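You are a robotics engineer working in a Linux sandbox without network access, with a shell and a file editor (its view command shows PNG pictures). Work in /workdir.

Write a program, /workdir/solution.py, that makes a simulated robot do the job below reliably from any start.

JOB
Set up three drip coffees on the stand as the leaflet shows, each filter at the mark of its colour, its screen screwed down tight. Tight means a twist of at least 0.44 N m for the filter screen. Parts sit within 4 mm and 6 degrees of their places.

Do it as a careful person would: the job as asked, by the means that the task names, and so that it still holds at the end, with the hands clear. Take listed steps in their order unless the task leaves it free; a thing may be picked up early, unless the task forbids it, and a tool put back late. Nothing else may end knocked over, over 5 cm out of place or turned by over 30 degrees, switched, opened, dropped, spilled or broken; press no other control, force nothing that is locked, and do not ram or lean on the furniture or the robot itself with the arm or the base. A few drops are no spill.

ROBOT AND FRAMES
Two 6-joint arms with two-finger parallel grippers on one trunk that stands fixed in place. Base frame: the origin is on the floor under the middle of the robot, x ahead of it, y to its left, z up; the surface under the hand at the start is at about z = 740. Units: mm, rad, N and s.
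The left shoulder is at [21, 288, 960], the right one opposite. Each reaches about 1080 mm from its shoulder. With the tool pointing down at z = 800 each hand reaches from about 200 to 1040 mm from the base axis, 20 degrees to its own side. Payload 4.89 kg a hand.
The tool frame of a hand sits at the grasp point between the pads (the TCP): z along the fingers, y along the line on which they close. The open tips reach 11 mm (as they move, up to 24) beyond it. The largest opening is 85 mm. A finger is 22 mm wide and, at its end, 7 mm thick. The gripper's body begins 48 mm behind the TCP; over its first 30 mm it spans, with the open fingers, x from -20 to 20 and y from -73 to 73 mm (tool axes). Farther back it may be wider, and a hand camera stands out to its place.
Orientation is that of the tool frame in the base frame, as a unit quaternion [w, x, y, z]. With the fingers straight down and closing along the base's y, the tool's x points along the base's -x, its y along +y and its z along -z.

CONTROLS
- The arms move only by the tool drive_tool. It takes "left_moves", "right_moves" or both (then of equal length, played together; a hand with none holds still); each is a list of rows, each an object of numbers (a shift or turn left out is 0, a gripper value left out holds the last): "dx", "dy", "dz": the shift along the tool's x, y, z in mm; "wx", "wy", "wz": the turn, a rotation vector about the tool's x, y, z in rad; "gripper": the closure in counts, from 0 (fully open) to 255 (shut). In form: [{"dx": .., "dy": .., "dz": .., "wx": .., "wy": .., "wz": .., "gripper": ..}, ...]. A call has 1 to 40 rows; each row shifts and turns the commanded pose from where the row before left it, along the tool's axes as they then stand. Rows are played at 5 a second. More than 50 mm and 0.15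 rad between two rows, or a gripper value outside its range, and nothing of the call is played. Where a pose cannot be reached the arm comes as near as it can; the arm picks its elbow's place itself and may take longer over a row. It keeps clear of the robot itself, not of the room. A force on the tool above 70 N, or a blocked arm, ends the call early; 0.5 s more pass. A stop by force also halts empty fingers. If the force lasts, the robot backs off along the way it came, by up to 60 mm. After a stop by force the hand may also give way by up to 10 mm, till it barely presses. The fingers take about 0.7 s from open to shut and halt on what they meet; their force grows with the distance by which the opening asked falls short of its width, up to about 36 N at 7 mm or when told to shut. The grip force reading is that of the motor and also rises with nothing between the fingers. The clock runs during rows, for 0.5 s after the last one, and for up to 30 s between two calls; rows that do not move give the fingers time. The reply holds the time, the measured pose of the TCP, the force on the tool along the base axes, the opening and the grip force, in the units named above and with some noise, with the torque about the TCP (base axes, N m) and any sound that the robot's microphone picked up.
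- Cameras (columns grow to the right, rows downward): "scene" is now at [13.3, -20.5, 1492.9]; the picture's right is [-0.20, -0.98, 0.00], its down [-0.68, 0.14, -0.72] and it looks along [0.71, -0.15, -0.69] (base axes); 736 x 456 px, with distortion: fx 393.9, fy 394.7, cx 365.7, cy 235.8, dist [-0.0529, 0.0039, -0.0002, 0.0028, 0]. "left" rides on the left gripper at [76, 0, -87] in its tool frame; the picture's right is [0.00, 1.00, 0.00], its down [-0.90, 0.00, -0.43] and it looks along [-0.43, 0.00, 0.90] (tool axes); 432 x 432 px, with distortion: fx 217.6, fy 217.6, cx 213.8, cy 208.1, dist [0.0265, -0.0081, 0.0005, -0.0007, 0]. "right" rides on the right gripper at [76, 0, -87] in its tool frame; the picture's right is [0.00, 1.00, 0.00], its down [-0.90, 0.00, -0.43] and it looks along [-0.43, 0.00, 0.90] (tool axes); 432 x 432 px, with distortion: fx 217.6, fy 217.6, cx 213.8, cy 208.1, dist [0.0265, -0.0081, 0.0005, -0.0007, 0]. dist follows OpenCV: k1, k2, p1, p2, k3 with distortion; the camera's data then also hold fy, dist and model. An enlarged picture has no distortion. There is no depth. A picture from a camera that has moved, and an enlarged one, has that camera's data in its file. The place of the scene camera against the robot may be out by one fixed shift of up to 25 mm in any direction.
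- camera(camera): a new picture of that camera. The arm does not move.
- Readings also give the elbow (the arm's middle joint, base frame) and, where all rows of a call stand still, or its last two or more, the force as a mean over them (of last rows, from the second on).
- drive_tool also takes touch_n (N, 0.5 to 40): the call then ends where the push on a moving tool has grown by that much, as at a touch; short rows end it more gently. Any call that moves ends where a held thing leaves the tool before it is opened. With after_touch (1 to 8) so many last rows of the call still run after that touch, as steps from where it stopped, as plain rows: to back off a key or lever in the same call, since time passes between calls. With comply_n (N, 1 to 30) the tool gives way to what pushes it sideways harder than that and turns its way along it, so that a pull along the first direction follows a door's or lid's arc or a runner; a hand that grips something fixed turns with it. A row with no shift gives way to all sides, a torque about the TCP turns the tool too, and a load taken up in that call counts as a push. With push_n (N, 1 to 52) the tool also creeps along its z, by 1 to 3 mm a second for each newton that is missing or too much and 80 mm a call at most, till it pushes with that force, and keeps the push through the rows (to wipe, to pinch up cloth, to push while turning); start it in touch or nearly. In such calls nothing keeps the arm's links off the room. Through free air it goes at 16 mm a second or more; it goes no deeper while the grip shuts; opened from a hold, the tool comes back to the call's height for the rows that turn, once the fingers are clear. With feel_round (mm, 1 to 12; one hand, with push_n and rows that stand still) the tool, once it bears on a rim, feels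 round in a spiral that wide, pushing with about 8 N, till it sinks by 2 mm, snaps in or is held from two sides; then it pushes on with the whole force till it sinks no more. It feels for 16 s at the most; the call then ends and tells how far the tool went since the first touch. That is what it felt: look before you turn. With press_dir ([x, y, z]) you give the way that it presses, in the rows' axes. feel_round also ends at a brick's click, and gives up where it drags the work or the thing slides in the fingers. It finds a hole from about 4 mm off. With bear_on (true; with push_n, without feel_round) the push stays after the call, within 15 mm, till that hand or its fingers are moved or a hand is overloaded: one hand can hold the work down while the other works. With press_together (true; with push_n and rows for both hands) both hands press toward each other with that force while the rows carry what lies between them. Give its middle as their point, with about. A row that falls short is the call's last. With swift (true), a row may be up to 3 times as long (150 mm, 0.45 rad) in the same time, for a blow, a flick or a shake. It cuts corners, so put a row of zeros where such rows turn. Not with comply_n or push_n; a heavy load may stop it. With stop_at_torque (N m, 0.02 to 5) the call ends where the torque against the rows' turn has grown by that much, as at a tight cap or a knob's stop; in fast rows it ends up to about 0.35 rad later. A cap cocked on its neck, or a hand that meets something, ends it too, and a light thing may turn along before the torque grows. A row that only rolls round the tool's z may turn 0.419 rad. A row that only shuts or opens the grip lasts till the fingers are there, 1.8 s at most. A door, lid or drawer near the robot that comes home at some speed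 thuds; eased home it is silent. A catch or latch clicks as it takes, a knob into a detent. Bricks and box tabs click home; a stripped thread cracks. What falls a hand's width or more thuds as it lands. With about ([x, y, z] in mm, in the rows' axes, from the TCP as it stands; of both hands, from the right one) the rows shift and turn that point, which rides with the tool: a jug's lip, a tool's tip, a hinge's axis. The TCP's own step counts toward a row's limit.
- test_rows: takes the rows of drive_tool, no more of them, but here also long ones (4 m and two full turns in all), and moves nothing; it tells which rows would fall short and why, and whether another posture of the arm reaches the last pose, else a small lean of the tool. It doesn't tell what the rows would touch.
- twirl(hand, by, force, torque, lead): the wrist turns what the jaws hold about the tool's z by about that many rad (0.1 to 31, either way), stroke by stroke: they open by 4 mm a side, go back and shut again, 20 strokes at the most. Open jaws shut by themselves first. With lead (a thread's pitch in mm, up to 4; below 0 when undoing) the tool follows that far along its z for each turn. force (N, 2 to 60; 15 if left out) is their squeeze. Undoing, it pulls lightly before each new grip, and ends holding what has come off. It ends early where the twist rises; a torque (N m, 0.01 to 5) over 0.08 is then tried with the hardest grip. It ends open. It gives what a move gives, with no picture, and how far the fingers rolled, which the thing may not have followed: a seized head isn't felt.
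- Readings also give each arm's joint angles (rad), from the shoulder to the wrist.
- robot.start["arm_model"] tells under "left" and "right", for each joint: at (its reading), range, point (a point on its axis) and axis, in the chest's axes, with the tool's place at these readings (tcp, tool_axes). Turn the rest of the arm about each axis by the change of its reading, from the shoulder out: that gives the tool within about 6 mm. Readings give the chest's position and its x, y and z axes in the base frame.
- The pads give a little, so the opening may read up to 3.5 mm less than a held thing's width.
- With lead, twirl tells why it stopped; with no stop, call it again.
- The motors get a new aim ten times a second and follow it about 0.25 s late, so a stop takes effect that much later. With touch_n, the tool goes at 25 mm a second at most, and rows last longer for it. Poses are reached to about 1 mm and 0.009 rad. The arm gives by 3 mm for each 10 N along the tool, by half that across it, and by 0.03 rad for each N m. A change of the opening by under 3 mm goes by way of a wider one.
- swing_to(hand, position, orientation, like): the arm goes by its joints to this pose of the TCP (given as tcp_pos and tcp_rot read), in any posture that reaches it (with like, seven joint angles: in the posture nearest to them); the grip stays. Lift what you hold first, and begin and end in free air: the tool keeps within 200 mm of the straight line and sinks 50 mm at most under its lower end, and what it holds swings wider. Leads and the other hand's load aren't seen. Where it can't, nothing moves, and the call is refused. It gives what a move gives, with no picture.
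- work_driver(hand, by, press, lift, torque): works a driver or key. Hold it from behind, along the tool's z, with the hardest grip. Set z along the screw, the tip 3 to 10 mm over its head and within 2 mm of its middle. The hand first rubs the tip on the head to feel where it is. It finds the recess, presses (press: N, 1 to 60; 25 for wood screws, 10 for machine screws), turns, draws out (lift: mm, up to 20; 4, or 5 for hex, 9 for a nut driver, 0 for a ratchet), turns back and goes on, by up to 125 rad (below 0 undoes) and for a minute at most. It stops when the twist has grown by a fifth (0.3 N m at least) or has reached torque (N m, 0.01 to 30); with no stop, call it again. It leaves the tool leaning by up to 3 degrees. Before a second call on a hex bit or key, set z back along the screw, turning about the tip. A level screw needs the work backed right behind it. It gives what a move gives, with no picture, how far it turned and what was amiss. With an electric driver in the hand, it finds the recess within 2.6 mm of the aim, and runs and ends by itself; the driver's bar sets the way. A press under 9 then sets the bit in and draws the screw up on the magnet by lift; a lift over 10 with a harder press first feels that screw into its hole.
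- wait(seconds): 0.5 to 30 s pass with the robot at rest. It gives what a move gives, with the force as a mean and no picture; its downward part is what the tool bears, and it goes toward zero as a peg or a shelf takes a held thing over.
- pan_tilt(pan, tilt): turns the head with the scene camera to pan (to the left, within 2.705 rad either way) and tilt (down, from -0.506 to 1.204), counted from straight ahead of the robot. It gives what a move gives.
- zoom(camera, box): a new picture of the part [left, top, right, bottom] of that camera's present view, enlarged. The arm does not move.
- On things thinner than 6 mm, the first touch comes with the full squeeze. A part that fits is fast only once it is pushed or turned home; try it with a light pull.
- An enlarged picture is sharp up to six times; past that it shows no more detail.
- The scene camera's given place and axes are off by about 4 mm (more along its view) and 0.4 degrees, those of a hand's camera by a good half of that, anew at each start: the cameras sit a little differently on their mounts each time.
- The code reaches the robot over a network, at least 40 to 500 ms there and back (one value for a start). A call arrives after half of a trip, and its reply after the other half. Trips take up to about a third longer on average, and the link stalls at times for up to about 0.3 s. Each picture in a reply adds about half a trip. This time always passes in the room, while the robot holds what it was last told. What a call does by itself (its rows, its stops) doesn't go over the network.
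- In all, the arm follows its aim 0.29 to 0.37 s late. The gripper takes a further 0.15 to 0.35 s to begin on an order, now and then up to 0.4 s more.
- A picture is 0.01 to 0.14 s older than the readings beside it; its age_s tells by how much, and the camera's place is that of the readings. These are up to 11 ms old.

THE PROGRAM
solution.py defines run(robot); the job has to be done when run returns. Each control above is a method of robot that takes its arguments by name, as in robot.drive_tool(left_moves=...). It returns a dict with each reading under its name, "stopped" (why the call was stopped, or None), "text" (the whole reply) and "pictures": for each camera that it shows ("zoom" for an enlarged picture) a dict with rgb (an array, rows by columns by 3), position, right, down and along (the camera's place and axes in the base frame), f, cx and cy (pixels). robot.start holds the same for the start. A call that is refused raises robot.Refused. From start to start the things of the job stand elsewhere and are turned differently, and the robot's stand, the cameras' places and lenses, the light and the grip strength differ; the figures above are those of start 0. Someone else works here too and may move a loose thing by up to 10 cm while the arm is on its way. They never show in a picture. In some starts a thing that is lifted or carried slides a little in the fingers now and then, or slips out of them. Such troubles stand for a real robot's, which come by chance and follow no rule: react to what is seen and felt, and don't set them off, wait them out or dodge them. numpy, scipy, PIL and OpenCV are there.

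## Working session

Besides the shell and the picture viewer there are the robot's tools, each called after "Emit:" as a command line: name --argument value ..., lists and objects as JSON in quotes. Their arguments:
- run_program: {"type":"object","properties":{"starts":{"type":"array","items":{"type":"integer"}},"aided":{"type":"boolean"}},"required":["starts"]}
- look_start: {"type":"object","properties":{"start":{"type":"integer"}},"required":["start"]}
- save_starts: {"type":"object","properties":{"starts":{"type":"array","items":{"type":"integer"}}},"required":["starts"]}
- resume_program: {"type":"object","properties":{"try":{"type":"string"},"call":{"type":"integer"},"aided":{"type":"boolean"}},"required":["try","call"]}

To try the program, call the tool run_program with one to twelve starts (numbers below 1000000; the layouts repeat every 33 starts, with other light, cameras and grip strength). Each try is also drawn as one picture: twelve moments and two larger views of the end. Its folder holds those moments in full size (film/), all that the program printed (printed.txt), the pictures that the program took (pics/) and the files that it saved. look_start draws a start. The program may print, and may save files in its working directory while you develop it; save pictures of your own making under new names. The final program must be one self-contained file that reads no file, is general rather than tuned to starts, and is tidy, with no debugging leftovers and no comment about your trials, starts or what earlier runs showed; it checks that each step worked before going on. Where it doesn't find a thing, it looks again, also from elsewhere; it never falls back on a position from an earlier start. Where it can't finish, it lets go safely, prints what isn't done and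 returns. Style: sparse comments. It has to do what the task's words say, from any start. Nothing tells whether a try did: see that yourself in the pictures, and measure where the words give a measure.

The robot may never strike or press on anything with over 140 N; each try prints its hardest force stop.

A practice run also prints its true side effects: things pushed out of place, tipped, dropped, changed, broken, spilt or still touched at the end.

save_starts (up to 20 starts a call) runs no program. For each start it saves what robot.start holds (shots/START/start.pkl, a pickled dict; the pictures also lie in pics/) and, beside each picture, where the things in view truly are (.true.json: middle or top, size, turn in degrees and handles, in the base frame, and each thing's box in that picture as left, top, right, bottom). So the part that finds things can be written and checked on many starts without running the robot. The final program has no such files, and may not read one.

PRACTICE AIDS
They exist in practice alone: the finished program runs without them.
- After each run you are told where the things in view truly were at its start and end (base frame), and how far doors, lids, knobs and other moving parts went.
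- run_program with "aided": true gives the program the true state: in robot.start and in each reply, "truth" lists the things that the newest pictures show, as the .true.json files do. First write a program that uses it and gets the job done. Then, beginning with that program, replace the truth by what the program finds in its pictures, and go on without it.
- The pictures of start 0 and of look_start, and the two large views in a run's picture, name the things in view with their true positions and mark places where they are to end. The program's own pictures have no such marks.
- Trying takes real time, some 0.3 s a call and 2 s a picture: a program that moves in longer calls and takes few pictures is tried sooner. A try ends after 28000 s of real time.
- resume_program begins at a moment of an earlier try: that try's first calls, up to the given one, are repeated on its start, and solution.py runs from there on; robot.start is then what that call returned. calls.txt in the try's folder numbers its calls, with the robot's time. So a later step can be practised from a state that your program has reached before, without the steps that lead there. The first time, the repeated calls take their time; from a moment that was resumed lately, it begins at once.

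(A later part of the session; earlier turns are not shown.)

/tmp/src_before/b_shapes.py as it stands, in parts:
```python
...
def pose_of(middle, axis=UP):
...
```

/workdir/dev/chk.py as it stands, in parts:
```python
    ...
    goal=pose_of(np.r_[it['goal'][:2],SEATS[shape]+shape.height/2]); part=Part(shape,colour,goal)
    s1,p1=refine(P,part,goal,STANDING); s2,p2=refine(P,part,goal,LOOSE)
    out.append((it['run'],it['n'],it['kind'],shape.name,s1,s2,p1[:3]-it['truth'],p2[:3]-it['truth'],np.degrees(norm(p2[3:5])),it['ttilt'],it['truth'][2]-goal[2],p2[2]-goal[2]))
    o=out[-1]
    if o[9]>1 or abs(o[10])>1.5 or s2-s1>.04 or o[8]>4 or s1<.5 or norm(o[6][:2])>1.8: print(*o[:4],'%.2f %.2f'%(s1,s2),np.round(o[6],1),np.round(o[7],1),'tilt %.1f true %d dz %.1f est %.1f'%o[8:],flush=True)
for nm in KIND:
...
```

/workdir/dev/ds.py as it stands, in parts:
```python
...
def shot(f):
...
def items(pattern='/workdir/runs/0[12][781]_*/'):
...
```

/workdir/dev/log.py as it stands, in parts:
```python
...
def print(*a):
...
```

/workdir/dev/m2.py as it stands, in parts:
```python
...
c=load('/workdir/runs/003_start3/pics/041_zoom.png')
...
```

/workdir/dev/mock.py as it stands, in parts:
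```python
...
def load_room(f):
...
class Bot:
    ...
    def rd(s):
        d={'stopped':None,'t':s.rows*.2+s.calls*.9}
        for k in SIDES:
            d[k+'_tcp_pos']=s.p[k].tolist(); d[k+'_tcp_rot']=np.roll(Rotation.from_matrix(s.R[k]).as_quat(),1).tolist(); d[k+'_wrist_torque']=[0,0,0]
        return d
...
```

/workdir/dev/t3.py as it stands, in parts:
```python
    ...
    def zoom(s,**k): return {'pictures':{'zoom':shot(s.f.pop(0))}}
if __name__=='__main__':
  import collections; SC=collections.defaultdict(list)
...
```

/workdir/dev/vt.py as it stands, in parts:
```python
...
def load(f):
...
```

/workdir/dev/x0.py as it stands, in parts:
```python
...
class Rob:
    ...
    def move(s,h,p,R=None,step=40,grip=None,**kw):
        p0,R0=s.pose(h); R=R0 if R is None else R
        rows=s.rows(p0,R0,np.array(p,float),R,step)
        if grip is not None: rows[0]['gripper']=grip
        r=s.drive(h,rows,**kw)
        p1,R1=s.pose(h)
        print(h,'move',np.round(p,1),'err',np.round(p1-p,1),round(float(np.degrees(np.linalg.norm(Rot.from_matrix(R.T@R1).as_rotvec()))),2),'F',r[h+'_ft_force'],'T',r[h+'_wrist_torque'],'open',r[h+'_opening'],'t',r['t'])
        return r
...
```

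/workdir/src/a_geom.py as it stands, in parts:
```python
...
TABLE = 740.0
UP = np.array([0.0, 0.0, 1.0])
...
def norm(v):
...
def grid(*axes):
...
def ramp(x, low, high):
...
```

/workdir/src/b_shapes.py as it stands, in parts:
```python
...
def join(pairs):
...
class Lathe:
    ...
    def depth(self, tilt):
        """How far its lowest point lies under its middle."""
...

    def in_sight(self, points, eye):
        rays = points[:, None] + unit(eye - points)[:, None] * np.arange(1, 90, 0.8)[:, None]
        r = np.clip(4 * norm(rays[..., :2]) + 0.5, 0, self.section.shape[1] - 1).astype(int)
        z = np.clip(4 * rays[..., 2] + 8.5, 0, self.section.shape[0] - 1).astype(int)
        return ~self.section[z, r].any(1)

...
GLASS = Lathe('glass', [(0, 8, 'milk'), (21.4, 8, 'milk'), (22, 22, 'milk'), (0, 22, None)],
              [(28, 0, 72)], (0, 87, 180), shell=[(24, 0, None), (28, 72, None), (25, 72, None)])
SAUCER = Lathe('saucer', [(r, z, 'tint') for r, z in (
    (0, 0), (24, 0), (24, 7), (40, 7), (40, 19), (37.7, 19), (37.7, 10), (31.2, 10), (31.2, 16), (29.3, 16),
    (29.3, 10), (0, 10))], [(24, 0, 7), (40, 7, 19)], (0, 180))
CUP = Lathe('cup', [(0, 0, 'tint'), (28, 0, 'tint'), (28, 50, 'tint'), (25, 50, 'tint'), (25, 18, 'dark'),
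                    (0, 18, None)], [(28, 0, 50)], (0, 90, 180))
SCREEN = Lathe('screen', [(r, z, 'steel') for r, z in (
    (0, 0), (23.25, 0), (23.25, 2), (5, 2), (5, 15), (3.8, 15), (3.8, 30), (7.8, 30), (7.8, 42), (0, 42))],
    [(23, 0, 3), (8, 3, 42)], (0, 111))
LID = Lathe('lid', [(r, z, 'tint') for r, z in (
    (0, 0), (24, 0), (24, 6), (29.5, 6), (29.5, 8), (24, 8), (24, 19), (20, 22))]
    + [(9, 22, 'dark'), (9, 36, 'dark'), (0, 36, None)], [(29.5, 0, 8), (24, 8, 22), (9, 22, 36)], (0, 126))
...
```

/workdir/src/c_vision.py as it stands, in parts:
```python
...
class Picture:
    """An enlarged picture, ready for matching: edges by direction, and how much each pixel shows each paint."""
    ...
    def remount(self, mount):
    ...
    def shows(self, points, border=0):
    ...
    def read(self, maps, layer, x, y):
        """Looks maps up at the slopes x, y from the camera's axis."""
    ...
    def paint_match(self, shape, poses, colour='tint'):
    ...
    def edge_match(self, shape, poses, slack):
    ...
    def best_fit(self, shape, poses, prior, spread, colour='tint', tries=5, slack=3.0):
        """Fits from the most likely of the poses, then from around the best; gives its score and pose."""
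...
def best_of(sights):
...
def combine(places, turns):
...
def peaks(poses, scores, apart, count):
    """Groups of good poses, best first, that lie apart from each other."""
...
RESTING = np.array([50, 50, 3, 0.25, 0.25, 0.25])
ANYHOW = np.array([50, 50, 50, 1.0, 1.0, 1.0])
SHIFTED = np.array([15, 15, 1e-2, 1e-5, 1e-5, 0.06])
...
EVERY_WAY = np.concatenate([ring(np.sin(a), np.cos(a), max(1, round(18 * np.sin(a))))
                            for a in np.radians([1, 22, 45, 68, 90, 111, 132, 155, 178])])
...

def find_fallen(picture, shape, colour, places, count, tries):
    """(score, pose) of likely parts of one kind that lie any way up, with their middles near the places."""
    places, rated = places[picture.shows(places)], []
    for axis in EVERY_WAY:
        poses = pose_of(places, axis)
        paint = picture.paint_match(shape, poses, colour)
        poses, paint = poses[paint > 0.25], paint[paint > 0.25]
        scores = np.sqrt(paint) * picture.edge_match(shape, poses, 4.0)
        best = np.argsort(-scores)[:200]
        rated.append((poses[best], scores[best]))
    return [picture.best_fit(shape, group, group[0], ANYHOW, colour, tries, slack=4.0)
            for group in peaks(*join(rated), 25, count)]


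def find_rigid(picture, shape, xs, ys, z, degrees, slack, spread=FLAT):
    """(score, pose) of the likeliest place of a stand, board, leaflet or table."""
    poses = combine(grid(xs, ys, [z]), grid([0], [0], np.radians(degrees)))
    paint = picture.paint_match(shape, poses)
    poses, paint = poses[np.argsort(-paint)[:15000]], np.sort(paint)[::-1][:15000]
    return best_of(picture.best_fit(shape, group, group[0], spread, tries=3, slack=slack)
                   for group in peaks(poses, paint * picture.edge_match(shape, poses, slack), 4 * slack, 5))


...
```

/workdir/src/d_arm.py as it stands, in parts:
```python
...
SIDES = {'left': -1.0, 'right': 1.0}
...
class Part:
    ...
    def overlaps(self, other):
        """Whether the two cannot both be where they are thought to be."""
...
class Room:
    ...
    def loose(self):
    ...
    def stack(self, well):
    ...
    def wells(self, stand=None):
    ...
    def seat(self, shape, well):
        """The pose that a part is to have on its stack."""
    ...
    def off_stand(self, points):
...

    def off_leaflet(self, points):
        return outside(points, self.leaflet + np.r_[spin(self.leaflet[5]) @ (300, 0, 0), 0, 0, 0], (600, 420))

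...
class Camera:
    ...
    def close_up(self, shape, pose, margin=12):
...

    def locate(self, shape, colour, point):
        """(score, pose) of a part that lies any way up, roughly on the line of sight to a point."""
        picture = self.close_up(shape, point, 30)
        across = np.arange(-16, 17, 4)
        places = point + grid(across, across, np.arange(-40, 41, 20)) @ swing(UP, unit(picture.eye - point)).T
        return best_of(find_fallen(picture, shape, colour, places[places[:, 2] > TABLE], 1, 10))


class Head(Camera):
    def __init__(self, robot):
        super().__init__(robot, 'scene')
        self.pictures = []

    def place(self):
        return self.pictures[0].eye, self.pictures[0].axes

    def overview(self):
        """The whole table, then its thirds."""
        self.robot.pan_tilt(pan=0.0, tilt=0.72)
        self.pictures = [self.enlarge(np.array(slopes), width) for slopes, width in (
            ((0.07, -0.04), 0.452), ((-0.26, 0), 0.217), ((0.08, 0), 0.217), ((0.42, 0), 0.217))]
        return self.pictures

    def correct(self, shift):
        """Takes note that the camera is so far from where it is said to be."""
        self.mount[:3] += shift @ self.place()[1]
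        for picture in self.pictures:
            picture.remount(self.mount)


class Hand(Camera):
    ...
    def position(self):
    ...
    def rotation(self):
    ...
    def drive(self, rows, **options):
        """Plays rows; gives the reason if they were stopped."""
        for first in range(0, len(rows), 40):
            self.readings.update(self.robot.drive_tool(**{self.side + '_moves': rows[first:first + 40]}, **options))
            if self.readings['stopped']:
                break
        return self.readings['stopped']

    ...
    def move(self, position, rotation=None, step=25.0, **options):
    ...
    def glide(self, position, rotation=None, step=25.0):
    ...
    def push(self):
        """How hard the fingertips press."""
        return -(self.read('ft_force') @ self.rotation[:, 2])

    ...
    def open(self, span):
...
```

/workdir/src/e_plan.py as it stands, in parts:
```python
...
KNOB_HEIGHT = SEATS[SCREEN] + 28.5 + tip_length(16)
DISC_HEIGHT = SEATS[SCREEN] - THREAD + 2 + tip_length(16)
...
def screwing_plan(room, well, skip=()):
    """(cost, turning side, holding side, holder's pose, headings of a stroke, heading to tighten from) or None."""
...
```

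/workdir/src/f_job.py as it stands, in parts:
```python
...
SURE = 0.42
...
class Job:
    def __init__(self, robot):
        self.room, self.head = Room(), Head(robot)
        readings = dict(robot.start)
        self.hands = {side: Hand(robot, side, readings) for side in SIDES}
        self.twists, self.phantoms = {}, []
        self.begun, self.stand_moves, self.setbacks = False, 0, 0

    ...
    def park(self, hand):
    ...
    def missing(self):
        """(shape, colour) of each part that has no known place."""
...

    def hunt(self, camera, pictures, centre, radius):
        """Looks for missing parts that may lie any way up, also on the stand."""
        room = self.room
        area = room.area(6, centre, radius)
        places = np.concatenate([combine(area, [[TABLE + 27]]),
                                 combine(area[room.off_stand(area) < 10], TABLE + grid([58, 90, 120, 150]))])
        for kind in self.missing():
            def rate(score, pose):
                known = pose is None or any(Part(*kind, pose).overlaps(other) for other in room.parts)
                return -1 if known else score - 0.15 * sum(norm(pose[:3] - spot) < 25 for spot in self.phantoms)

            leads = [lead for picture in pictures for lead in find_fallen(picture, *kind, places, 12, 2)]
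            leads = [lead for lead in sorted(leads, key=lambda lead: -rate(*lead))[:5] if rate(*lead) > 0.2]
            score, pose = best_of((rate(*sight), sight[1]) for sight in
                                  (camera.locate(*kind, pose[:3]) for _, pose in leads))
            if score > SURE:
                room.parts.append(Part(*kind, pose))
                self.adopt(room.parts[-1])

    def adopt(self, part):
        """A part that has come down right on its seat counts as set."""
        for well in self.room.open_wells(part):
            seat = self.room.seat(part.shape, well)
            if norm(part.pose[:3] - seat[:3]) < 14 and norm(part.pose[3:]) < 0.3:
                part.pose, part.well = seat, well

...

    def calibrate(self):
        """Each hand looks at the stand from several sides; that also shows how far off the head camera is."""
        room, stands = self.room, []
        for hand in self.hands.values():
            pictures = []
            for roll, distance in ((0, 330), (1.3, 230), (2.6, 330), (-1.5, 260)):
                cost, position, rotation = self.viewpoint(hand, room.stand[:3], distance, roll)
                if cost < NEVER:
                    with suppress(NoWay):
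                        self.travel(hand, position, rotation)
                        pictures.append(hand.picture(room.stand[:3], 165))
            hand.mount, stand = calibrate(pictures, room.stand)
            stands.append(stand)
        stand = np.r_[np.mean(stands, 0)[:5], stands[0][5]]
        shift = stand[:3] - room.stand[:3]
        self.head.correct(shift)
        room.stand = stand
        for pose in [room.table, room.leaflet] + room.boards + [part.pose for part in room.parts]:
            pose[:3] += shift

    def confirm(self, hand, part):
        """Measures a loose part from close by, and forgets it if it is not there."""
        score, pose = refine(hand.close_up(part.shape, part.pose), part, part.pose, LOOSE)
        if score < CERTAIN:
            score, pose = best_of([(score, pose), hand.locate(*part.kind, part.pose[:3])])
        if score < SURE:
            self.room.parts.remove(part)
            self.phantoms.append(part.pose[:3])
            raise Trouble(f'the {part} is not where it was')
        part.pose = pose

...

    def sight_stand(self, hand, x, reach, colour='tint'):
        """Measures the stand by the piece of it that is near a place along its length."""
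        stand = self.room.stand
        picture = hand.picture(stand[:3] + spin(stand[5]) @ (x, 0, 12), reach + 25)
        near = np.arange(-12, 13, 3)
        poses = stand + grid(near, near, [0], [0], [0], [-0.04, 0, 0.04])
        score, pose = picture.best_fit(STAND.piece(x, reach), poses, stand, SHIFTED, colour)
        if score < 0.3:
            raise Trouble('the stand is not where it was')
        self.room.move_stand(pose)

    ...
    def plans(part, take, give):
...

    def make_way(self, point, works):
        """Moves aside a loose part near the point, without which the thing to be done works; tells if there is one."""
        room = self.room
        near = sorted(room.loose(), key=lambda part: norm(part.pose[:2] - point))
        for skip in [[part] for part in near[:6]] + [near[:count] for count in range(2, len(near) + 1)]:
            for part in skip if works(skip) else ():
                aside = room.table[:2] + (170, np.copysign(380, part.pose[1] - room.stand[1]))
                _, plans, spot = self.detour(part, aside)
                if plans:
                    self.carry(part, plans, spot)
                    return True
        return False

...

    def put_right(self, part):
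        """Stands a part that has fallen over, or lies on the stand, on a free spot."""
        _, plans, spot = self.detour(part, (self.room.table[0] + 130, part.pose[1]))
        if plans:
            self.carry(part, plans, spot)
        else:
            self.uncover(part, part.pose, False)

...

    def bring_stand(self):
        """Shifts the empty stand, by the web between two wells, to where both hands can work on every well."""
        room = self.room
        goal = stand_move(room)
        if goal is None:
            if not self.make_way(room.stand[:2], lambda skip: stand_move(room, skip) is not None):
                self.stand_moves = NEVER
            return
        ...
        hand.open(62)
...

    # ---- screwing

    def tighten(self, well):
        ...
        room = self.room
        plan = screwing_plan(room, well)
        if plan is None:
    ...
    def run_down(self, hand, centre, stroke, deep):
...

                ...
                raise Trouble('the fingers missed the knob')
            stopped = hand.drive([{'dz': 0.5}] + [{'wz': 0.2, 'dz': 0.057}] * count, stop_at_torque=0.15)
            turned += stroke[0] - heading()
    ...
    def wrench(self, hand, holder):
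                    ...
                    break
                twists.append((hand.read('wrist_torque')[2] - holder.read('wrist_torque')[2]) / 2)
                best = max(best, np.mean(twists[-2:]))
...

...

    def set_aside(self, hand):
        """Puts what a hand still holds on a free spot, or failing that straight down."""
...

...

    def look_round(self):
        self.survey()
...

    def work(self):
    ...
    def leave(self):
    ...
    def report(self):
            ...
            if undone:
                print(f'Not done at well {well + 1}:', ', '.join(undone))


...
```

View /workdir/pics/a.png

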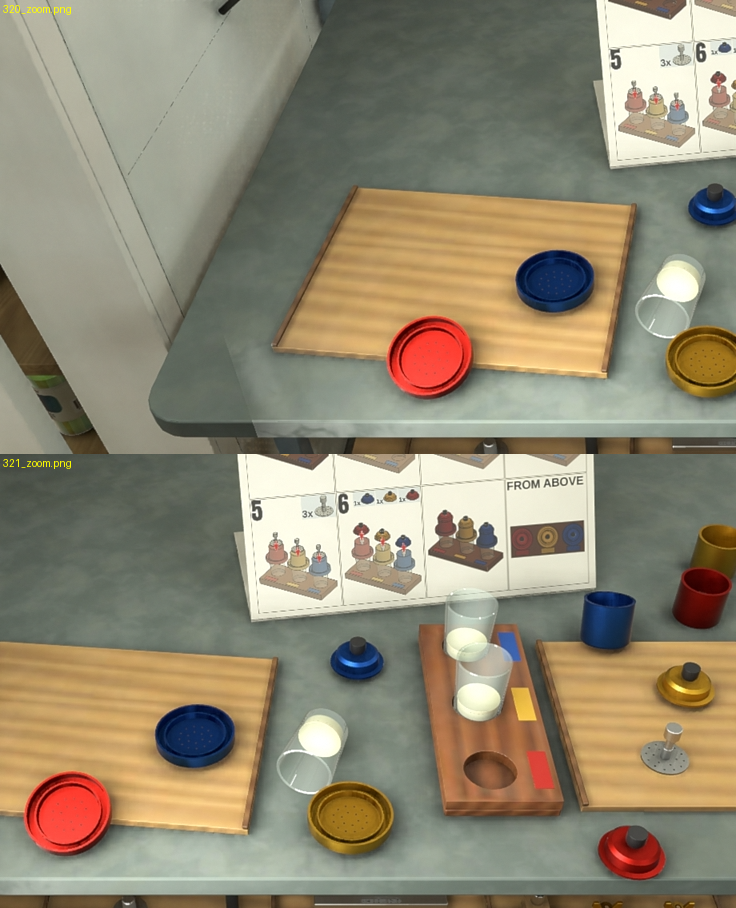

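```bash
cd /workdir; python - <<'E'
def sub(f,a,b):
    s=open(f).read(); assert s.count(a)==1,(f,a,s.count(a)); open(f,'w').write(s.replace(a,b))
sub('src/b_shapes.py','''    def in_sight(self, points, eye):''','''    def unrest(self, tilt):
        """From 0 to 1, how far a tilt is from one at which it lies still."""
        return ramp(np.abs(tilt - self.rests).min(), 0.25, 0.5)

    def in_sight(self, points, eye):''')
s=open('src/c_vision.py').read()
a=s.index("def find_fallen"); b=s.index("def find_rigid")
s=s[:a]+'''def find_fallen(picture, shape, colour, supports, count, tries):
    """(score, pose) of likely parts of one kind that lie any way up over the given points."""
    supports, rated = supports[picture.shows(supports + 20 * UP)], []
    for axis in EVERY_WAY:
        tilt = np.arccos(axis[2])
        poses = pose_of(supports + UP * shape.depth(tilt), axis)
        paint = picture.paint_match(shape, poses, colour)
        poses, paint = poses[paint > 0.25], paint[paint > 0.25]
        scores = np.sqrt(paint) * picture.edge_match(shape, poses, 4.0) - 0.1 * shape.unrest(tilt)
        best = np.argsort(-scores)[:200]
        rated.append((poses[best], scores[best]))
    fits = (picture.best_fit(shape, group, group[0], ANYHOW, colour, tries, slack=4.0)
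            for group in peaks(*join(rated), 25, count))
    return [(score - 0.2 * shape.unrest(norm(pose[3:])), pose) for score, pose in fits]


'''+s[b:]
s=s.replace("ANYHOW = np.array([50, 50, 50, 1.0, 1.0, 1.0])","ANYHOW = np.array([50, 50, 6, 1.0, 1.0, 1.0])")
open('src/c_vision.py','w').write(s)
s=open('src/d_arm.py').read()
a=s.index("\n    def locate"); b=s.index("\n\nclass Head")
s=s[:a]+s[b:]
s=s.replace('''    def off_leaflet(self, points):''','''    def supports(self, spacing, centre, radius):
        """Points on which a fallen part may lie: on the table, and on the stand and its stacks."""
        area = self.area(spacing, centre, radius)
        on_stand = self.off_stand(area) < 10
        return np.concatenate([combine(area[self.off_stand(area) > 0], [[TABLE + 5]]),
                               combine(area[on_stand], TABLE + grid(np.arange(15, 150, 15)))])

    def off_leaflet(self, points):''')
open('src/d_arm.py','w').write(s)
s=open('src/f_job.py').read()
a=s.index("    def hunt"); b=s.index("    def adopt")
s=s[:a]+'''    def locate(self, camera, kind, pose):
        """(score, pose) of a part that lies any way up near a pose, from a closer look."""
        picture = camera.close_up(kind[0], pose, 30)
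        return best_of(find_fallen(picture, *kind, self.room.supports(4, pose[:2], 36), 1, 10))

    def hunt(self, camera, pictures, centre, radius):
        """Looks for missing parts that may lie any way up, also on the stand."""
        room = self.room
        supports = room.supports(6, centre, radius)
        for kind in self.missing():
            def rate(score, pose):
                known = pose is None or any(Part(*kind, pose).overlaps(other) for other in room.parts)
                return -1 if known else score - 0.15 * sum(norm(pose[:3] - spot) < 25 for spot in self.phantoms)

            leads = [lead for picture in pictures for lead in find_fallen(picture, *kind, supports, 12, 2)]
            leads = [lead for lead in sorted(leads, key=lambda lead: -rate(*lead))[:5] if rate(*lead) > 0.2]
            score, pose = best_of((rate(*sight), sight[1]) for sight in
                                  (self.locate(camera, kind, pose) for _, pose in leads))
            if score > SURE:
                room.parts.append(Part(*kind, pose))
                self.adopt(room.parts[-1])

'''+s[b:]
s=s.replace("hand.locate(*part.kind, part.pose[:3])","self.locate(hand, part.kind, part.pose)")
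open('src/f_job.py','w').write(s)
E
cat > dev/t5.py <<'E'
"""Offline hunt for the lying glass."""
import sys; sys.path.insert(0,'/workdir/dev')
from mock import *
from ds import shot
d='runs/018_start0/'
R=load_room(d+'room.pkl'); r=pickle.load(open(d+'room.pkl','rb'))
G=[p for p in R.parts if p.shape is GLASS]
G[0].pose=R.seat(GLASS,1); G[0].well=1; G[1].pose=R.seat(GLASS,2); G[1].well=2; G[2].pose=pose_of(np.array([750,-17,766.]),np.array([-1,.2,0.05]))
sup=R.supports(6,R.table[:2]+(340,0),800)
print(len(sup))
for n in (320,321,322):
    sh=shot(d+f'pics/{n}_zoom.png'); P=Picture(sh); P.remount(np.r_[r['shift']@P.axes,0,0,0])
    for shape,col in ((GLASS,'tint'),(SCREEN,'tint'),(CUP,'blue'),(SAUCER,'red'),(LID,'gold')):
        t=time.time(); L=find_fallen(P,shape,col,sup,12,2)
        print(n,shape.name,'%.1fs'%(time.time()-t),[(round(float(s),2),np.round(p[:3]).astype(int).tolist(),round(np.degrees(norm(p[3:]))),[str(o) for o in R.parts if Part(shape,col,p).overlaps(o)]) for s,p in sorted(L,key=lambda x:-x[0])[:7] if s>0.3])
E
export OMP_NUM_THREADS=1 OPENBLAS_NUM_THREADS=1; python dev/t5.py
```

```text
26175
320 glass 9.0s [(0.69, [746, -16, 769], 86, ['glass']), (0.4, [772, -9, 772], 83, ['glass'])]
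320 screen 14.9s [(0.46, [777, -23, 761], 133, ['glass']), (0.41, [752, -19, 767], 163, ['glass']), (0.39, [822, 8, 768], 98, []), (0.38, [714, 0, 760], 157, ['gold saucer']), (0.32, [715, 23, 759], 96, [])]
320 cup 8.2s [(0.31, [743, 104, 783], 132, [])]
320 saucer 10.3s [(0.56, [673, 216, 755], 20, ['red saucer']), (0.38, [649, 208, 781], 65, [])]
320 lid 8.3s [(0.49, [665, -47, 768], 109, ['gold saucer']), (0.33, [632, -36, 765], 148, [])]
321 glass 19.9s [(0.69, [746, -15, 769], 86, ['glass']), (0.56, [814, -185, 791], 2, ['glass']), (0.49, [908, -185, 791], 1, ['glass']), (0.44, [785, -177, 817], 0, ['glass']), (0.4, [876, -178, 816], 1, ['glass']), (0.37, [845, -238, 919], 74, []), (0.33, [752, -168, 846], 1, [])]
321 screen 19.3s [(0.65, [829, -190, 770], 98, ['glass']), (0.64, [756, -367, 766], 1, ['screen']), (0.59, [765, -170, 830], 107, []), (0.55, [798, -182, 800], 94, ['glass']), (0.54, [926, -190, 770], 92, ['glass']), (0.54, [906, -188, 785], 91, ['glass']), (0.49, [816, -166, 860], 106, [])]
321 cup 12.0s [(0.51, [951, -351, 770], 19, ['blue cup']), (0.35, [756, 103, 782], 133, [])]
321 saucer 14.0s [(0.44, [671, 214, 756], 26, ['red saucer']), (0.43, [651, 210, 781], 72, [])]
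321 lid 10.5s [(0.55, [668, -46, 767], 104, ['gold saucer']), (0.51, [656, -27, 766], 137, ['gold saucer']), (0.39, [850, -413, 763], 18, ['gold lid']), (0.31, [638, -60, 769], 150, []), (0.31, [833, -405, 762], 175, ['gold lid'])]
322 glass 14.2s [(0.56, [814, -185, 791], 1, ['glass']), (0.5, [908, -185, 791], 1, ['glass']), (0.41, [788, -178, 814], 1, ['glass']), (0.38, [875, -179, 817], 1, ['glass']), (0.37, [846, -239, 918], 74, []), (0.32, [747, -167, 849], 2, []), (0.32, [932, -193, 781], 96, ['glass'])]
322 screen 18.3s [(0.73, [830, -662, 765], 0, ['screen']), (0.68, [829, -192, 770], 98, ['glass']), (0.63, [756, -367, 767], 1, ['screen']), (0.62, [820, -505, 767], 0, ['screen']), (0.6, [765, -168, 829], 109, []), (0.57, [798, -184, 800], 95, ['glass']), (0.52, [926, -190, 770], 91, ['glass'])]
322 cup 10.9s [(0.58, [949, -348, 775], 95, ['blue cup']), (0.51, [952, -351, 769], 18, ['blue cup'])]
322 saucer 11.7s [(0.3, [676, -702, 776], 46, [])]
322 lid 9.3s [(0.65, [855, -415, 763], 1, ['gold lid']), (0.39, [653, -64, 769], 131, []), (0.33, [833, -405, 763], 174, ['gold lid']), (0.3, [1139, -543, 763], 15, [])]
```

```bash
cd /workdir; python - <<'E'
s=open('src/d_arm.py').read()
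a=s.index("    def supports"); b=s.index("    def off_leaflet")
s=s[:a]+'''    def supports(self, spacing, centre, radius):
        """Points on which a fallen part may lie: on the table, on the stand, and on or in a stack."""
        area = self.area(spacing, centre, radius)
        points = [np.c_[area, TABLE + np.where(self.off_stand(area) > 0, 5, 20)]]
        for well, place in enumerate(self.wells()):
            for top in self.stack(well)[:4][-2:]:
                heights = top.pose[2] + top.shape.height * np.array([[-0.15], [0.15], [0.5]])
                points.append(combine(area[norm(area - place[:2]) < 30], heights))
        return np.concatenate(points)

'''+s[b:]
open('src/d_arm.py','w').write(s)
E
export OMP_NUM_THREADS=1 OPENBLAS_NUM_THREADS=1; sed -i 's/for n in (320,321,322)/for n in (321,)/' dev/t5.py; python dev/t5.py
cat > dev/log.py <<'E'


# ---- dev logging
import time as _t, pickle as _pk, traceback as _tb, sys as _sys
_T0=_t.time()
import builtins as _b
_LOG=open('log.txt','w')
_S={'n':0,'t':0}
def print(*a):
    _b.print(*a,file=_LOG,flush=True)
    if str(a[0]).startswith('Trouble') and not isinstance(a[1],Trouble): _b.print(_tb.format_exc(),file=_LOG,flush=True); _b.print('BUG',repr(a[1]))
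    if str(a[0]).startswith(('Trouble','Giving','Not done','cpu','twists')): _b.print('#%d'%_S['n'],*a)
def _now(): return '%5.0f/%4.0f #%d'%(_S['t'],_t.time()-_T0,_S['n'])
_TRUTH={}
def _near(name,p):
    T=[t for t in _TRUTH.get('last') or [] if name in t['name']]
    if not T or p is None: return ''
    t=min(T,key=lambda t:norm(np.array(t['centre'])-p[:3]))
    return 'truth d=%s tilt %s'%(np.round(p[:3]-t['centre'],1),t['tilt'])
class _Spy:
    def __init__(s,robot): s._r=robot; s.start=robot.start; s.Refused=robot.Refused
    def __getattr__(s,name):
        def call(**kw):
            r=getattr(s._r,name)(**kw); _S['n']+=1; _S['t']=r.get('t',_S['t'])
            if r.get('truth'): _TRUTH['last']=r['truth']; _TRUTH['n']=_S['n']
            if name=='drive_tool':
                ex=[l for l in r['text'].split('\n') if not l.startswith(('t:','left','right','chest','head','stopped'))]
                if ex: print('    #%d'%_S['n'],str(ex)[:260])
                if r['stopped'] and 'as much as was asked' not in r['stopped']: print('    #%d STOP'%_S['n'],r['stopped'][:160])
            return r
        return call
def _wrap(cls,name,before=None,after=None):
    f=getattr(cls,name) if cls else globals()[name]
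    def g(*a,**k):
        if before: before(*a,**k)
        r=f(*a,**k)
        if after: after(r,*a,**k)
        return r
    if cls: setattr(cls,name,g)
    else: globals()[name]=g
_r=lambda v,n=1:np.round(v,n)+0
_SP=lambda s:[k for k in('STANDING','HELD','LOOSE') if globals()[k] is s][0]
_wrap(None,'refine',after=lambda r,P,part,pose,spread:print('  #%d refine'%_S['n'],_SP(spread),part,'%.2f'%r[0],_r(r[1][:3]),'moved',_r(r[1][:3]-pose[:3]),'tilt %.1f'%np.degrees(norm(r[1][3:5])),_near(part.shape.name,r[1])))
_wrap(Job,'locate',after=lambda r,j,c,kind,pose:print('  #%d locate'%_S['n'],c.name,kind[0].name,kind[1],'from',_r(pose[:3],0),'%.2f'%r[0],r[1] is not None and (_r(r[1][:3]).tolist(),'tilt %.0f'%np.degrees(norm(r[1][3:]))),_near(kind[0].name,r[1])))
_wrap(Job,'inspect',after=lambda r,j,h:print('    held',_r(h.held[0]),_r(np.degrees(h.held[1])),'open',h.read('opening')))
_wrap(Job,'pick',before=lambda j,h,part,g,hd:print(_now(),'PICK',part,_r(part.pose[:3],0),h.side,'head %.0f lean %.0f'%(np.degrees(hd),np.degrees(g.lean)),'broad'*g.broad),after=lambda r,*a:r or print('  replan'))
_wrap(Job,'place',before=lambda j,h,hd,goal,well=None:print(_now(),'PLACE',h.part,_r(goal[:3]),well,'head %.0f'%np.degrees(hd)))
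_wrap(Job,'carry',before=lambda j,part,plans,goal,well=None:print(_now(),'carry',part,'cost %.1f'%plans[0][0],well))
_wrap(Job,'tighten',before=lambda j,w:print(_now(),'TIGHTEN',w),after=lambda r,j,w:print('  twist',j.twists))
_wrap(Job,'bring_stand',before=lambda j:print(_now(),'BRING',_r(j.room.stand,2)))
_wrap(None,'stand_move',after=lambda r,room,skip=():print('  stand_move',None if r is None else _r(r-room.stand,2),[str(p) for p in skip]))
for _n in ('make_way','put_right','set_aside','search','review','leave'): _wrap(Job,_n,before=lambda j,*a,_n=_n:print(_now(),_n.upper()))
_wrap(Job,'sight_stand',after=lambda r,j,*a:print('  #%d stand'%_S['n'],_r(j.room.stand,2),_near('stand',j.room.stand)))
_wrap(Hand,'feel',after=lambda r,h,p,*a,**k:print('    #%d feel'%_S['n'],h.side,r,'short',_r(h.position-p),'F',h.read('ft_force')))
_wrap(Hand,'close',after=lambda r,h,w:print('    close',h.side,w,r,h.read('opening')))
_wrap(Hand,'aim',after=lambda r,h,point,target:print('    aim',_r((target-h.position-h.rotation@point)[:2],2)))
def _room(r,j):
    R=j.room; print(_now(),'stand',_r(R.stand[[0,1,5]],2),R.marks,'table',_r(R.table[[0,1,5]],2),'leaflet',_r(R.leaflet[[0,1,5]],2).tolist(),'boards',[_r(b[[0,1,5]],2).tolist() for b in R.boards],'missing',[(s.name,c) for s,c in j.missing()],'mount',_r(j.head.mount[:3]))
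    print('  truth',[(t['name'],t['centre'],t['tilt']) for t in _TRUTH.get('last') or [] if t['tilt']>12 or t['centre'][2]<700])
    if j.begun: print('  loose',[(str(p),_r(p.pose[:3],0).tolist(),round(np.degrees(norm(p.pose[3:])))) for p in R.loose()])
_wrap(Job,'survey',after=_room)
_wrap(None,'calibrate',after=lambda r,pictures,stand:print('  mount',_r(r[0][:3],2),_r(np.degrees(r[0][3:]),2),'stand',_r(r[1][:2],2),_r(np.degrees(r[1][5]),2),len(pictures),_near('stand',r[1])))
def _dump(r,j):
    _room(r,j); R=j.room; _S['d']=_S.get('d',-1)+1
    _pk.dump(dict(stand=R.stand,table=R.table,leaflet=R.leaflet,boards=R.boards,marks=R.marks,parts=[(p.shape.name,p.colour,p.pose,p.well) for p in R.parts],mounts={s:h.mount for s,h in j.hands.items()},head=j.head.mount),open('room%s.pkl'%(_S['d'] or ''),'wb'))
_wrap(Job,'look_round',after=_dump)
def _sp(p,room,*a):
    if p and _sys._getframe(2).f_code.co_name=='tighten': print('  screwing',round(p[0],1),p[1],'holder z',_r(p[3][1][:,2],2),_r(np.degrees(p[4]),0),round(np.degrees(p[5])))
_wrap(None,'screwing_plan',after=_sp)
def _yaws(h):
    return [(t['name'][-3:],t['yaw']) for t in _TRUTH.get('last') or [] if t['name'][-3:] in('een','cup') and norm(np.array(t['centre'][:2])-h.position[:2])<15],_TRUTH.get('n')
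def _tw(r,h,rows,**o):
    if 'stop_at_torque' in o or _sys._getframe(2).f_code.co_name=='wrench': print('    #%d tw'%_S['n'],bool(r),h.read('wrist_torque')[2],h.readings[('left' if h.side=='right' else 'right')+'_wrist_torque'][2],h.read('ft_force'),h.read('tcp_pos'),h.read('opening'),'hd %.0f'%np.degrees(np.arctan2(h.rotation[1,0],h.rotation[0,0])),_yaws(h))
_wrap(Hand,'drive',after=_tw)
_wrap(Job,'report',after=lambda r,j:print('twists',{k:round(float(v),2) for k,v in j.twists.items()}))
_run=run
def run(robot):
    import resource
    _run(_Spy(robot))
    print('cpu %.0f s, real %.0f s, robot %.0f s, peak %.0f MB'%(_t.process_time(),_t.time()-_T0,_S['t'],resource.getrusage(0).ru_maxrss/1e3))
E
cat dev/m4.py dev/m2.py; ls runs/*/room.pkl
```

```text
17949
321 glass 12.0s [(0.69, [746, -15, 769], 86, ['glass']), (0.55, [810, -184, 794], 1, ['glass']), (0.49, [902, -184, 795], 1, ['glass']), (0.36, [834, -170, 849], 95, []), (0.35, [1029, -306, 783], 72, [])]
321 screen 14.8s [(0.65, [824, -188, 775], 97, ['glass']), (0.64, [756, -367, 766], 1, ['screen']), (0.54, [884, -187, 792], 108, ['glass']), (0.53, [920, -189, 775], 91, ['glass']), (0.48, [840, -164, 839], 109, []), (0.48, [779, -24, 761], 130, ['glass']), (0.43, [752, -20, 767], 164, ['glass'])]
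321 cup 11.9s [(0.52, [950, -348, 775], 96, ['blue cup']), (0.51, [951, -351, 770], 19, ['blue cup']), (0.35, [756, 103, 782], 133, [])]
321 saucer 15.8s [(0.44, [671, 214, 756], 26, ['red saucer']), (0.43, [651, 210, 781], 72, [])]
321 lid 11.5s [(0.55, [668, -46, 767], 104, ['gold saucer']), (0.51, [656, -27, 766], 137, ['gold saucer']), (0.39, [850, -413, 763], 18, ['gold lid']), (0.31, [638, -60, 769], 150, []), (0.31, [833, -405, 762], 175, ['gold lid'])]
import sys; sys.path.insert(0,'/workdir/dev')
from mock import *
R=load_room('runs/018_start4/room.pkl')
def built(room,stand):
    f=copy.copy(room); f.stand=stand; f.parts=[]
    for w,p in enumerate(room.wells(stand)):
        for sh in STEPS[:4]:
            P=Part(sh,'tint',pose_of(np.r_[p[:2],SEATS[sh]+sh.height/2])); P.well=w; f.parts.append(P)
    return f
f=built(R,np.array([760,-60,752,0,0,np.radians(-90)]))
H=np.radians(np.arange(-60,61,5))
print('           ',' '.join('%3d'%h for h in np.degrees(H)))
for op in (72,66):
 for hh,dep in ((860,5),(860,11),(865,5),(865,11)):
  for lean in (-55,-62,-70,-78):
    rot=tool(H+np.pi,np.radians(lean)); c=f.stack(1)[2].pose
    stops=np.r_[c[:2],hh]-np.multiply.outer((dep,35,70),rot[...,2])
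    gap=f.clearance(place_balls(hand_balls(op),stops,np.array([rot]*3)),f.stack(1)[2:]).min(0)
    b=place_balls(hand_balls(56),stops[0,12],rot[12]); f.other_arm=b
    T=np.radians(np.arange(0,360,10)); pl=np.array([[np.r_[c[:2],z]]*36 for z in (DISC_HEIGHT,KNOB_HEIGHT-THREAD)])
    g=f.clearance(place_balls(hand_balls(20),pl,np.array([tool(T)]*2)),f.stack(1)[2:]); f.other_arm=b[:0]
    print(op,hh,'%2d'%dep,lean,' '.join('%3d'%x if x>-9 else '  .' for x in gap),'| turner deep>2: %d  high>8: %d'%((g[0]>2).sum()*10,(g[1]>8).sum()*10),'best %.0f'%g[0].max())
import sys; sys.path.insert(0,'/workdir/dev')
from meas import *
c=load('/workdir/runs/003_start3/pics/041_zoom.png')
e=np.array([-.3,-1.87,-.42,.001,.0032,.0042])
R=c['R']@Rot.from_rotvec(e[3:]).as_matrix(); p=c['position']+c['R']@e[:3]
# top view at z=764, 4 px/mm
X,Y=np.meshgrid(np.arange(-70,70,.25),np.arange(-150,150,.25),indexing='ij')
P=np.stack([825+X,-70+Y,764+0*X],-1); uv=proj(c,P,e).astype(np.float32)
im=cv2.remap(c['rgb'],uv[...,0],uv[...,1],cv2.INTER_CUBIC)
for k in range(0,1200,40): cv2.line(im,(k,0),(k,8),(0,0,0))
for k in range(0,560,40): cv2.line(im,(0,k),(8,k),(0,0,0))
cv2.imwrite('/workdir/pics/a.png',im[:,:,::-1])
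runs/016_start3/room.pkl
runs/017_start3/room.pkl
runs/018_start0/room.pkl
runs/018_start1/room.pkl
runs/018_start10/room.pkl
runs/018_start11/room.pkl
runs/018_start16/room.pkl
runs/018_start2/room.pkl
runs/018_start4/room.pkl
runs/018_start5/room.pkl
runs/018_start6/room.pkl
runs/018_start7/room.pkl
runs/018_start8/room.pkl
runs/018_start9/room.pkl
runs/021_start7/room.pkl
runs/021_start8/room.pkl
```

```bash
cd /workdir; python - <<'E'
import json,glob,pickle,numpy as np
T=json.load(open(glob.glob('shots/0/pics/*scene*.true.json')[0]))['things']
for t in T: print({k:v for k,v in t.items() if k not in('box','handles')})
r=pickle.load(open('runs/018_start0/room.pkl','rb')); print(r['table'],r['leaflet'],r['boards'],r['marks'],r['stand'])
E
```

```text
{'name': 'coffee stand', 'centre': [817.0, -193.0, 752.0], 'size': [270.0, 110.0, 24.0], 'yaw': 0.0, 'tilt': 0, 'foot_top_z': [740.0, 764.0]}
{'name': 'milk glass', 'centre': [957.0, 295.0, 781.0], 'size': [56.0, 56.0, 72.0], 'yaw': 177.0, 'tilt': 14, 'foot_top_z': [738.0, 823.0]}
{'name': 'red drip saucer', 'centre': [673.0, 214.0, 756.0], 'size': [80.0, 80.0, 19.0], 'yaw': -101.0, 'tilt': 20, 'foot_top_z': [732.0, 780.0]}
{'name': 'red filter cup', 'centre': [997.0, -469.0, 765.0], 'size': [56.0, 56.0, 50.0], 'yaw': -100.0, 'tilt': 0, 'foot_top_z': [740.0, 790.0]}
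{'name': 'red filter lid', 'centre': [633.0, -302.0, 758.0], 'size': [59.0, 56.0, 36.0], 'yaw': 63.0, 'tilt': 0, 'foot_top_z': [740.0, 776.0]}
{'name': 'milk glass', 'centre': [920.0, 199.0, 784.0], 'size': [56.0, 56.0, 72.0], 'yaw': -130.0, 'tilt': 0, 'foot_top_z': [748.0, 820.0]}
{'name': 'gold drip saucer', 'centre': [693.0, -26.0, 749.0], 'size': [80.0, 80.0, 19.0], 'yaw': 126.0, 'tilt': 0, 'foot_top_z': [740.0, 759.0]}
{'name': 'gold filter cup', 'centre': [1090.0, -517.0, 765.0], 'size': [56.0, 56.0, 50.0], 'yaw': -63.0, 'tilt': 0, 'foot_top_z': [740.0, 790.0]}
{'name': 'gold filter lid', 'centre': [852.0, -412.0, 766.0], 'size': [59.0, 56.0, 36.0], 'yaw': 165.0, 'tilt': 0, 'foot_top_z': [748.0, 784.0]}
{'name': 'milk glass', 'centre': [908.0, 98.0, 784.0], 'size': [56.0, 56.0, 72.0], 'yaw': 109.0, 'tilt': 0, 'foot_top_z': [748.0, 820.0]}
{'name': 'blue drip saucer', 'centre': [775.0, 103.0, 757.0], 'size': [80.0, 80.0, 19.0], 'yaw': -171.0, 'tilt': 0, 'foot_top_z': [748.0, 767.0]}
{'name': 'blue filter cup', 'centre': [949.0, -348.0, 772.0], 'size': [56.0, 56.0, 50.0], 'yaw': -90.0, 'tilt': 17, 'foot_top_z': [739.0, 804.0]}
{'name': 'blue filter lid', 'centre': [906.0, -66.0, 758.0], 'size': [59.0, 56.0, 36.0], 'yaw': 36.0, 'tilt': 0, 'foot_top_z': [740.0, 776.0]}
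{'name': 'filter screen', 'centre': [754.0, -365.0, 769.0], 'size': [46.0, 44.0, 42.0], 'yaw': -166.0, 'tilt': 0, 'foot_top_z': [748.0, 790.0]}
{'name': 'filter screen', 'centre': [818.0, -501.0, 769.0], 'size': [46.0, 44.0, 42.0], 'yaw': -89.0, 'tilt': 0, 'foot_top_z': [748.0, 790.0]}
{'name': 'filter screen', 'centre': [834.0, -660.0, 761.0], 'size': [46.0, 44.0, 42.0], 'yaw': -152.0, 'tilt': 0, 'foot_top_z': [740.0, 782.0]}
[ 6.08319145e+02 -1.21842232e+02  7.40000045e+02 -1.17699339e-08
 -1.45226912e-08 -1.70333777e-03] [ 1.02020839e+03 -1.56077992e+02  7.39999960e+02  5.49968532e-09
  5.06442213e-09  1.55701818e-01] [array([ 8.04285210e+02,  1.93924643e+02,  7.43999980e+02, -2.73473318e-09,
        4.83997909e-09, -1.07805100e-01]), array([ 8.18267980e+02, -4.41717156e+02,  7.43999986e+02,  2.30306850e-09,
        5.89249005e-09, -3.86388893e-03])] ['red', 'gold', 'blue'] [ 8.16420683e+02 -1.93398630e+02  7.52000000e+02 -7.15248524e-09
  1.03965842e-08 -7.43772225e-04]
```

```bash
cd /workdir; cat > dev/sim.py <<'E'
"""Whole job in the kinematic mock with perfect sight."""
import sys; sys.path.insert(0,'/workdir/dev')
import mock
from mock import *
V=[0]
def say(*a):
    if V[0]: print(*a,flush=True)
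class Bot2(Bot):
    job=None; low=[]
    def rd(s):
        d=super().rd()
        for k in SIDES: d[k+'_ft_force']=[0,0,0]; d[k+'_opening']=50
        return d
    def zoom(s,**k): s.calls+=1; return None
def setup(f):
    b=Bot2(); j=Job(b); j.room=load_room(f); j.begun=True; j.log=[]
    j.look_round=lambda:[j.park(h) for h in j.hands.values()]
    j.note_parts=lambda *a:None; j.confirm=lambda *a:None; j.verify=lambda *a:None; j.inspect=lambda *a:None; j.sight_stand=lambda *a:None
    for h in j.hands.values():
        h.picture=lambda *a:None; h.holds=lambda:True
        def feel(p,force=4,step=3.5,h=h):
            name=sys._getframe(1).f_code.co_name
            if name=='lower' and step==1.6:
                L=sys._getframe(1).f_locals; h.move(p+(L['leeway']+3)*UP); return True
            if name=='bring_stand' and force==8: h.move(p+5*UP); return True
            h.move(p); return False
        h.feel=feel
    j.run_down=lambda h,c,st,deep:(h.glide(np.r_[c,KNOB_HEIGHT]),h.drive([{'wz':(st[0]-deep)/20}]*20),h.glide(np.r_[c,DISC_HEIGHT]))
    j.wrench=lambda *a:0.56
    for n in ('carry','bring_stand','tighten','make_way','put_right'):
        def w(*a,f=getattr(j,n),n=n):
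            t=time.time()
            if n=='carry':
                p=a[1][0]; j.log.append('%s%s:%.0f'%(a[0].shape.name[:2],'*' if len(a)<4 else '',p[0])); say('carry',a[0],np.round(a[0].pose[:3]),'->',np.round(a[2][:3]),'%.1f'%p[0],p[1],np.round(np.degrees([p[2].lean,p[3],p[4]])))
            elif n=='tighten':
                p=screwing_plan(j.room,a[0]); j.log.append('T:%.0f'%(p[0] if p else -1))
            else: j.log.append(n)
            s0=j.room.stand.copy(); r=f(*a)
            if n=='bring_stand': d=j.room.stand-s0; j.log.append('(%.0f,%.0f,%.0f)'%(d[0],d[1],np.degrees(d[5])))
            return r
        setattr(j,n,w)
    return b,j
if __name__=='__main__':
    V[0]='-v' in sys.argv
    for f in [a for a in sys.argv[1:] if a[0]!='-']:
        b,j=setup(f); t=time.time()
        j.work(); j.leave(); j.report()
        print(f.split('/')[1],'%.0fs cpu, robot %.0f s'%(time.time()-t,b.rd()['t']),' '.join(j.log),flush=True)
E
export OMP_NUM_THREADS=1 OPENBLAS_NUM_THREADS=1
(timeout 570 python dev/sim.py runs/017_start3/room.pkl runs/018_start{0,1,2,4,5,6}/room.pkl > /tmp/s1.txt 2>&1 &
timeout 570 python dev/sim.py runs/018_start{7,8,9,10,11,16}/room.pkl > /tmp/s2.txt 2>&1; wait); cat /tmp/s1.txt /tmp/s2.txt
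```

```text
017_start3 8s cpu, robot 480 s gl:6 gl:7 gl:6 sa:8 sa:6 sa:5 cu:5 cu:4 cu:5 sc:5 T:12 sc:4 T:11 sc:4 T:10 li:5 li:4 li:4
018_start0 9s cpu, robot 491 s bring_stand (-20,-0,9) gl:10 gl:6 gl:5 sa:6 sa:3 sa:5 cu:6 cu:9 cu:5 sc:4 T:14 sc:4 T:11 sc:3 T:9 li:6 li:4 li:3
018_start1 10s cpu, robot 504 s bring_stand (-40,0,9) gl:4 gl:5 gl:7 sa:4 sa:5 sa:6 cu:5 cu:8 cu:7 sc:5 T:15 sc:4 T:9 sc:3 T:9 li:5 li:4 li:3
018_start2 8s cpu, robot 517 s bring_stand (-10,-0,0) gl:11 gl:5 gl:4 sa:10 sa:4 sa:6 cu:4 cu:3 cu:8 sc:4 T:10 sc:4 T:10 sc:4 T:15 li:4 li:3 li:6
018_start4 7s cpu, robot 471 s gl:8 gl:4 gl:6 sa:7 sa:6 sa:6 cu:5 cu:5 cu:3 sc:4 T:11 sc:4 T:10 sc:4 T:11 li:4 li:7 li:3
Trouble: there is no room to screw the screen down
Trouble: there is no room to screw the screen down
Trouble: there is no room to screw the screen down
Trouble: there is no room to screw the screen down
Trouble: there is no room to screw the screen down
Trouble: there is no room to screw the screen down
Trouble: there is no room to screw the screen down
Giving up.
Not done at well 1: lid, screwing the screen tight
Not done at well 2: screen, lid, screwing the screen tight
Not done at well 3: screen, lid, screwing the screen tight
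018_start5 79s cpu, robot 243 s bring_stand make_way (0,0,0) gl:7 gl:5 gl:5 sa:8 sa:6 sa:4 cu:4 cu:4 cu:3 sc:4 T:-1 make_way T:-1 make_way T:-1 make_way T:-1 make_way T:-1 make_way T:-1 make_way T:-1 make_way
018_start6 8s cpu, robot 495 s gl:6 gl:4 gl:4 sa:8 sa:6 sa:5 cu:5 cu:4 cu:4 sc:5 T:11 sc:4 T:19 sc:4 T:10 li:4 li:4 li:4
Trouble: a saucer is missing
Trouble: a saucer is missing
Trouble: a saucer is missing
Trouble: a saucer is missing
Trouble: a saucer is missing
Trouble: a saucer is missing
Trouble: a saucer is missing
Giving up.
Not done at well 1: saucer, cup, screen, lid, screwing the screen tight
Not done at well 2: cup, screen, lid, screwing the screen tight
Not done at well 3: cup, screen, lid, screwing the screen tight
018_start7 3s cpu, robot 164 s bring_stand (-30,0,0) gl:8 gl:5 gl:4 sa:8 sa:4
018_start8 8s cpu, robot 478 s gl:7 gl:4 gl:9 sa:6 sa:4 sa:4 cu:4 cu:4 cu:6 sc:4 T:11 sc:4 T:10 sc:4 T:11 li:4 li:4 li:4
018_start9 8s cpu, robot 494 s bring_stand (-30,-0,-360) gl:7 gl:7 gl:6 sa:8 sa:5 sa:4 cu:5 cu:4 cu:5 sc:5 T:14 sc:4 T:11 sc:4 T:16 li:5 li:4 li:4
Trouble: there is no room to screw the screen down
Trouble: there is no room to screw the screen down
Trouble: there is no room to screw the screen down
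Trouble: there is no room to screw the screen down
Trouble: there is no room to screw the screen down
Trouble: there is no room to screw the screen down
Trouble: there is no room to screw the screen down
Giving up.
Not done at well 1: lid, screwing the screen tight
Not done at well 2: screen, lid, screwing the screen tight
Not done at well 3: screen, lid, screwing the screen tight
018_start10 49s cpu, robot 248 s bring_stand make_way (0,0,0) gl:7 gl:7 gl:4 sa:9 sa:6 sa:6 cu:8 cu:4 cu:7 sc:7 T:-1 make_way T:-1 make_way T:-1 make_way T:-1 make_way T:-1 make_way T:-1 make_way T:-1 make_way
018_start11 9s cpu, robot 481 s gl:7 gl:7 gl:4 sa:8 sa:6 sa:8 cu:6 cu:4 cu:3 sc:4 T:11 sc:4 T:12 sc:4 T:14 li:4 li:4 li:3
Trouble: a screen is missing
Trouble: a screen is missing
Trouble: a screen is missing
Trouble: a screen is missing
Trouble: a screen is missing
Trouble: a screen is missing
Trouble: a screen is missing
Giving up.
Not done at well 1: lid
Not done at well 2: lid
Not done at well 3: screen, lid, screwing the screen tight
018_start16 6s cpu, robot 358 s bring_stand (-30,0,-351) gl:7 gl:6 gl:7 sa:9 sa:4 sa:5 cu:5 cu:5 cu:5 sc:5 T:13 sc:4 T:12
```

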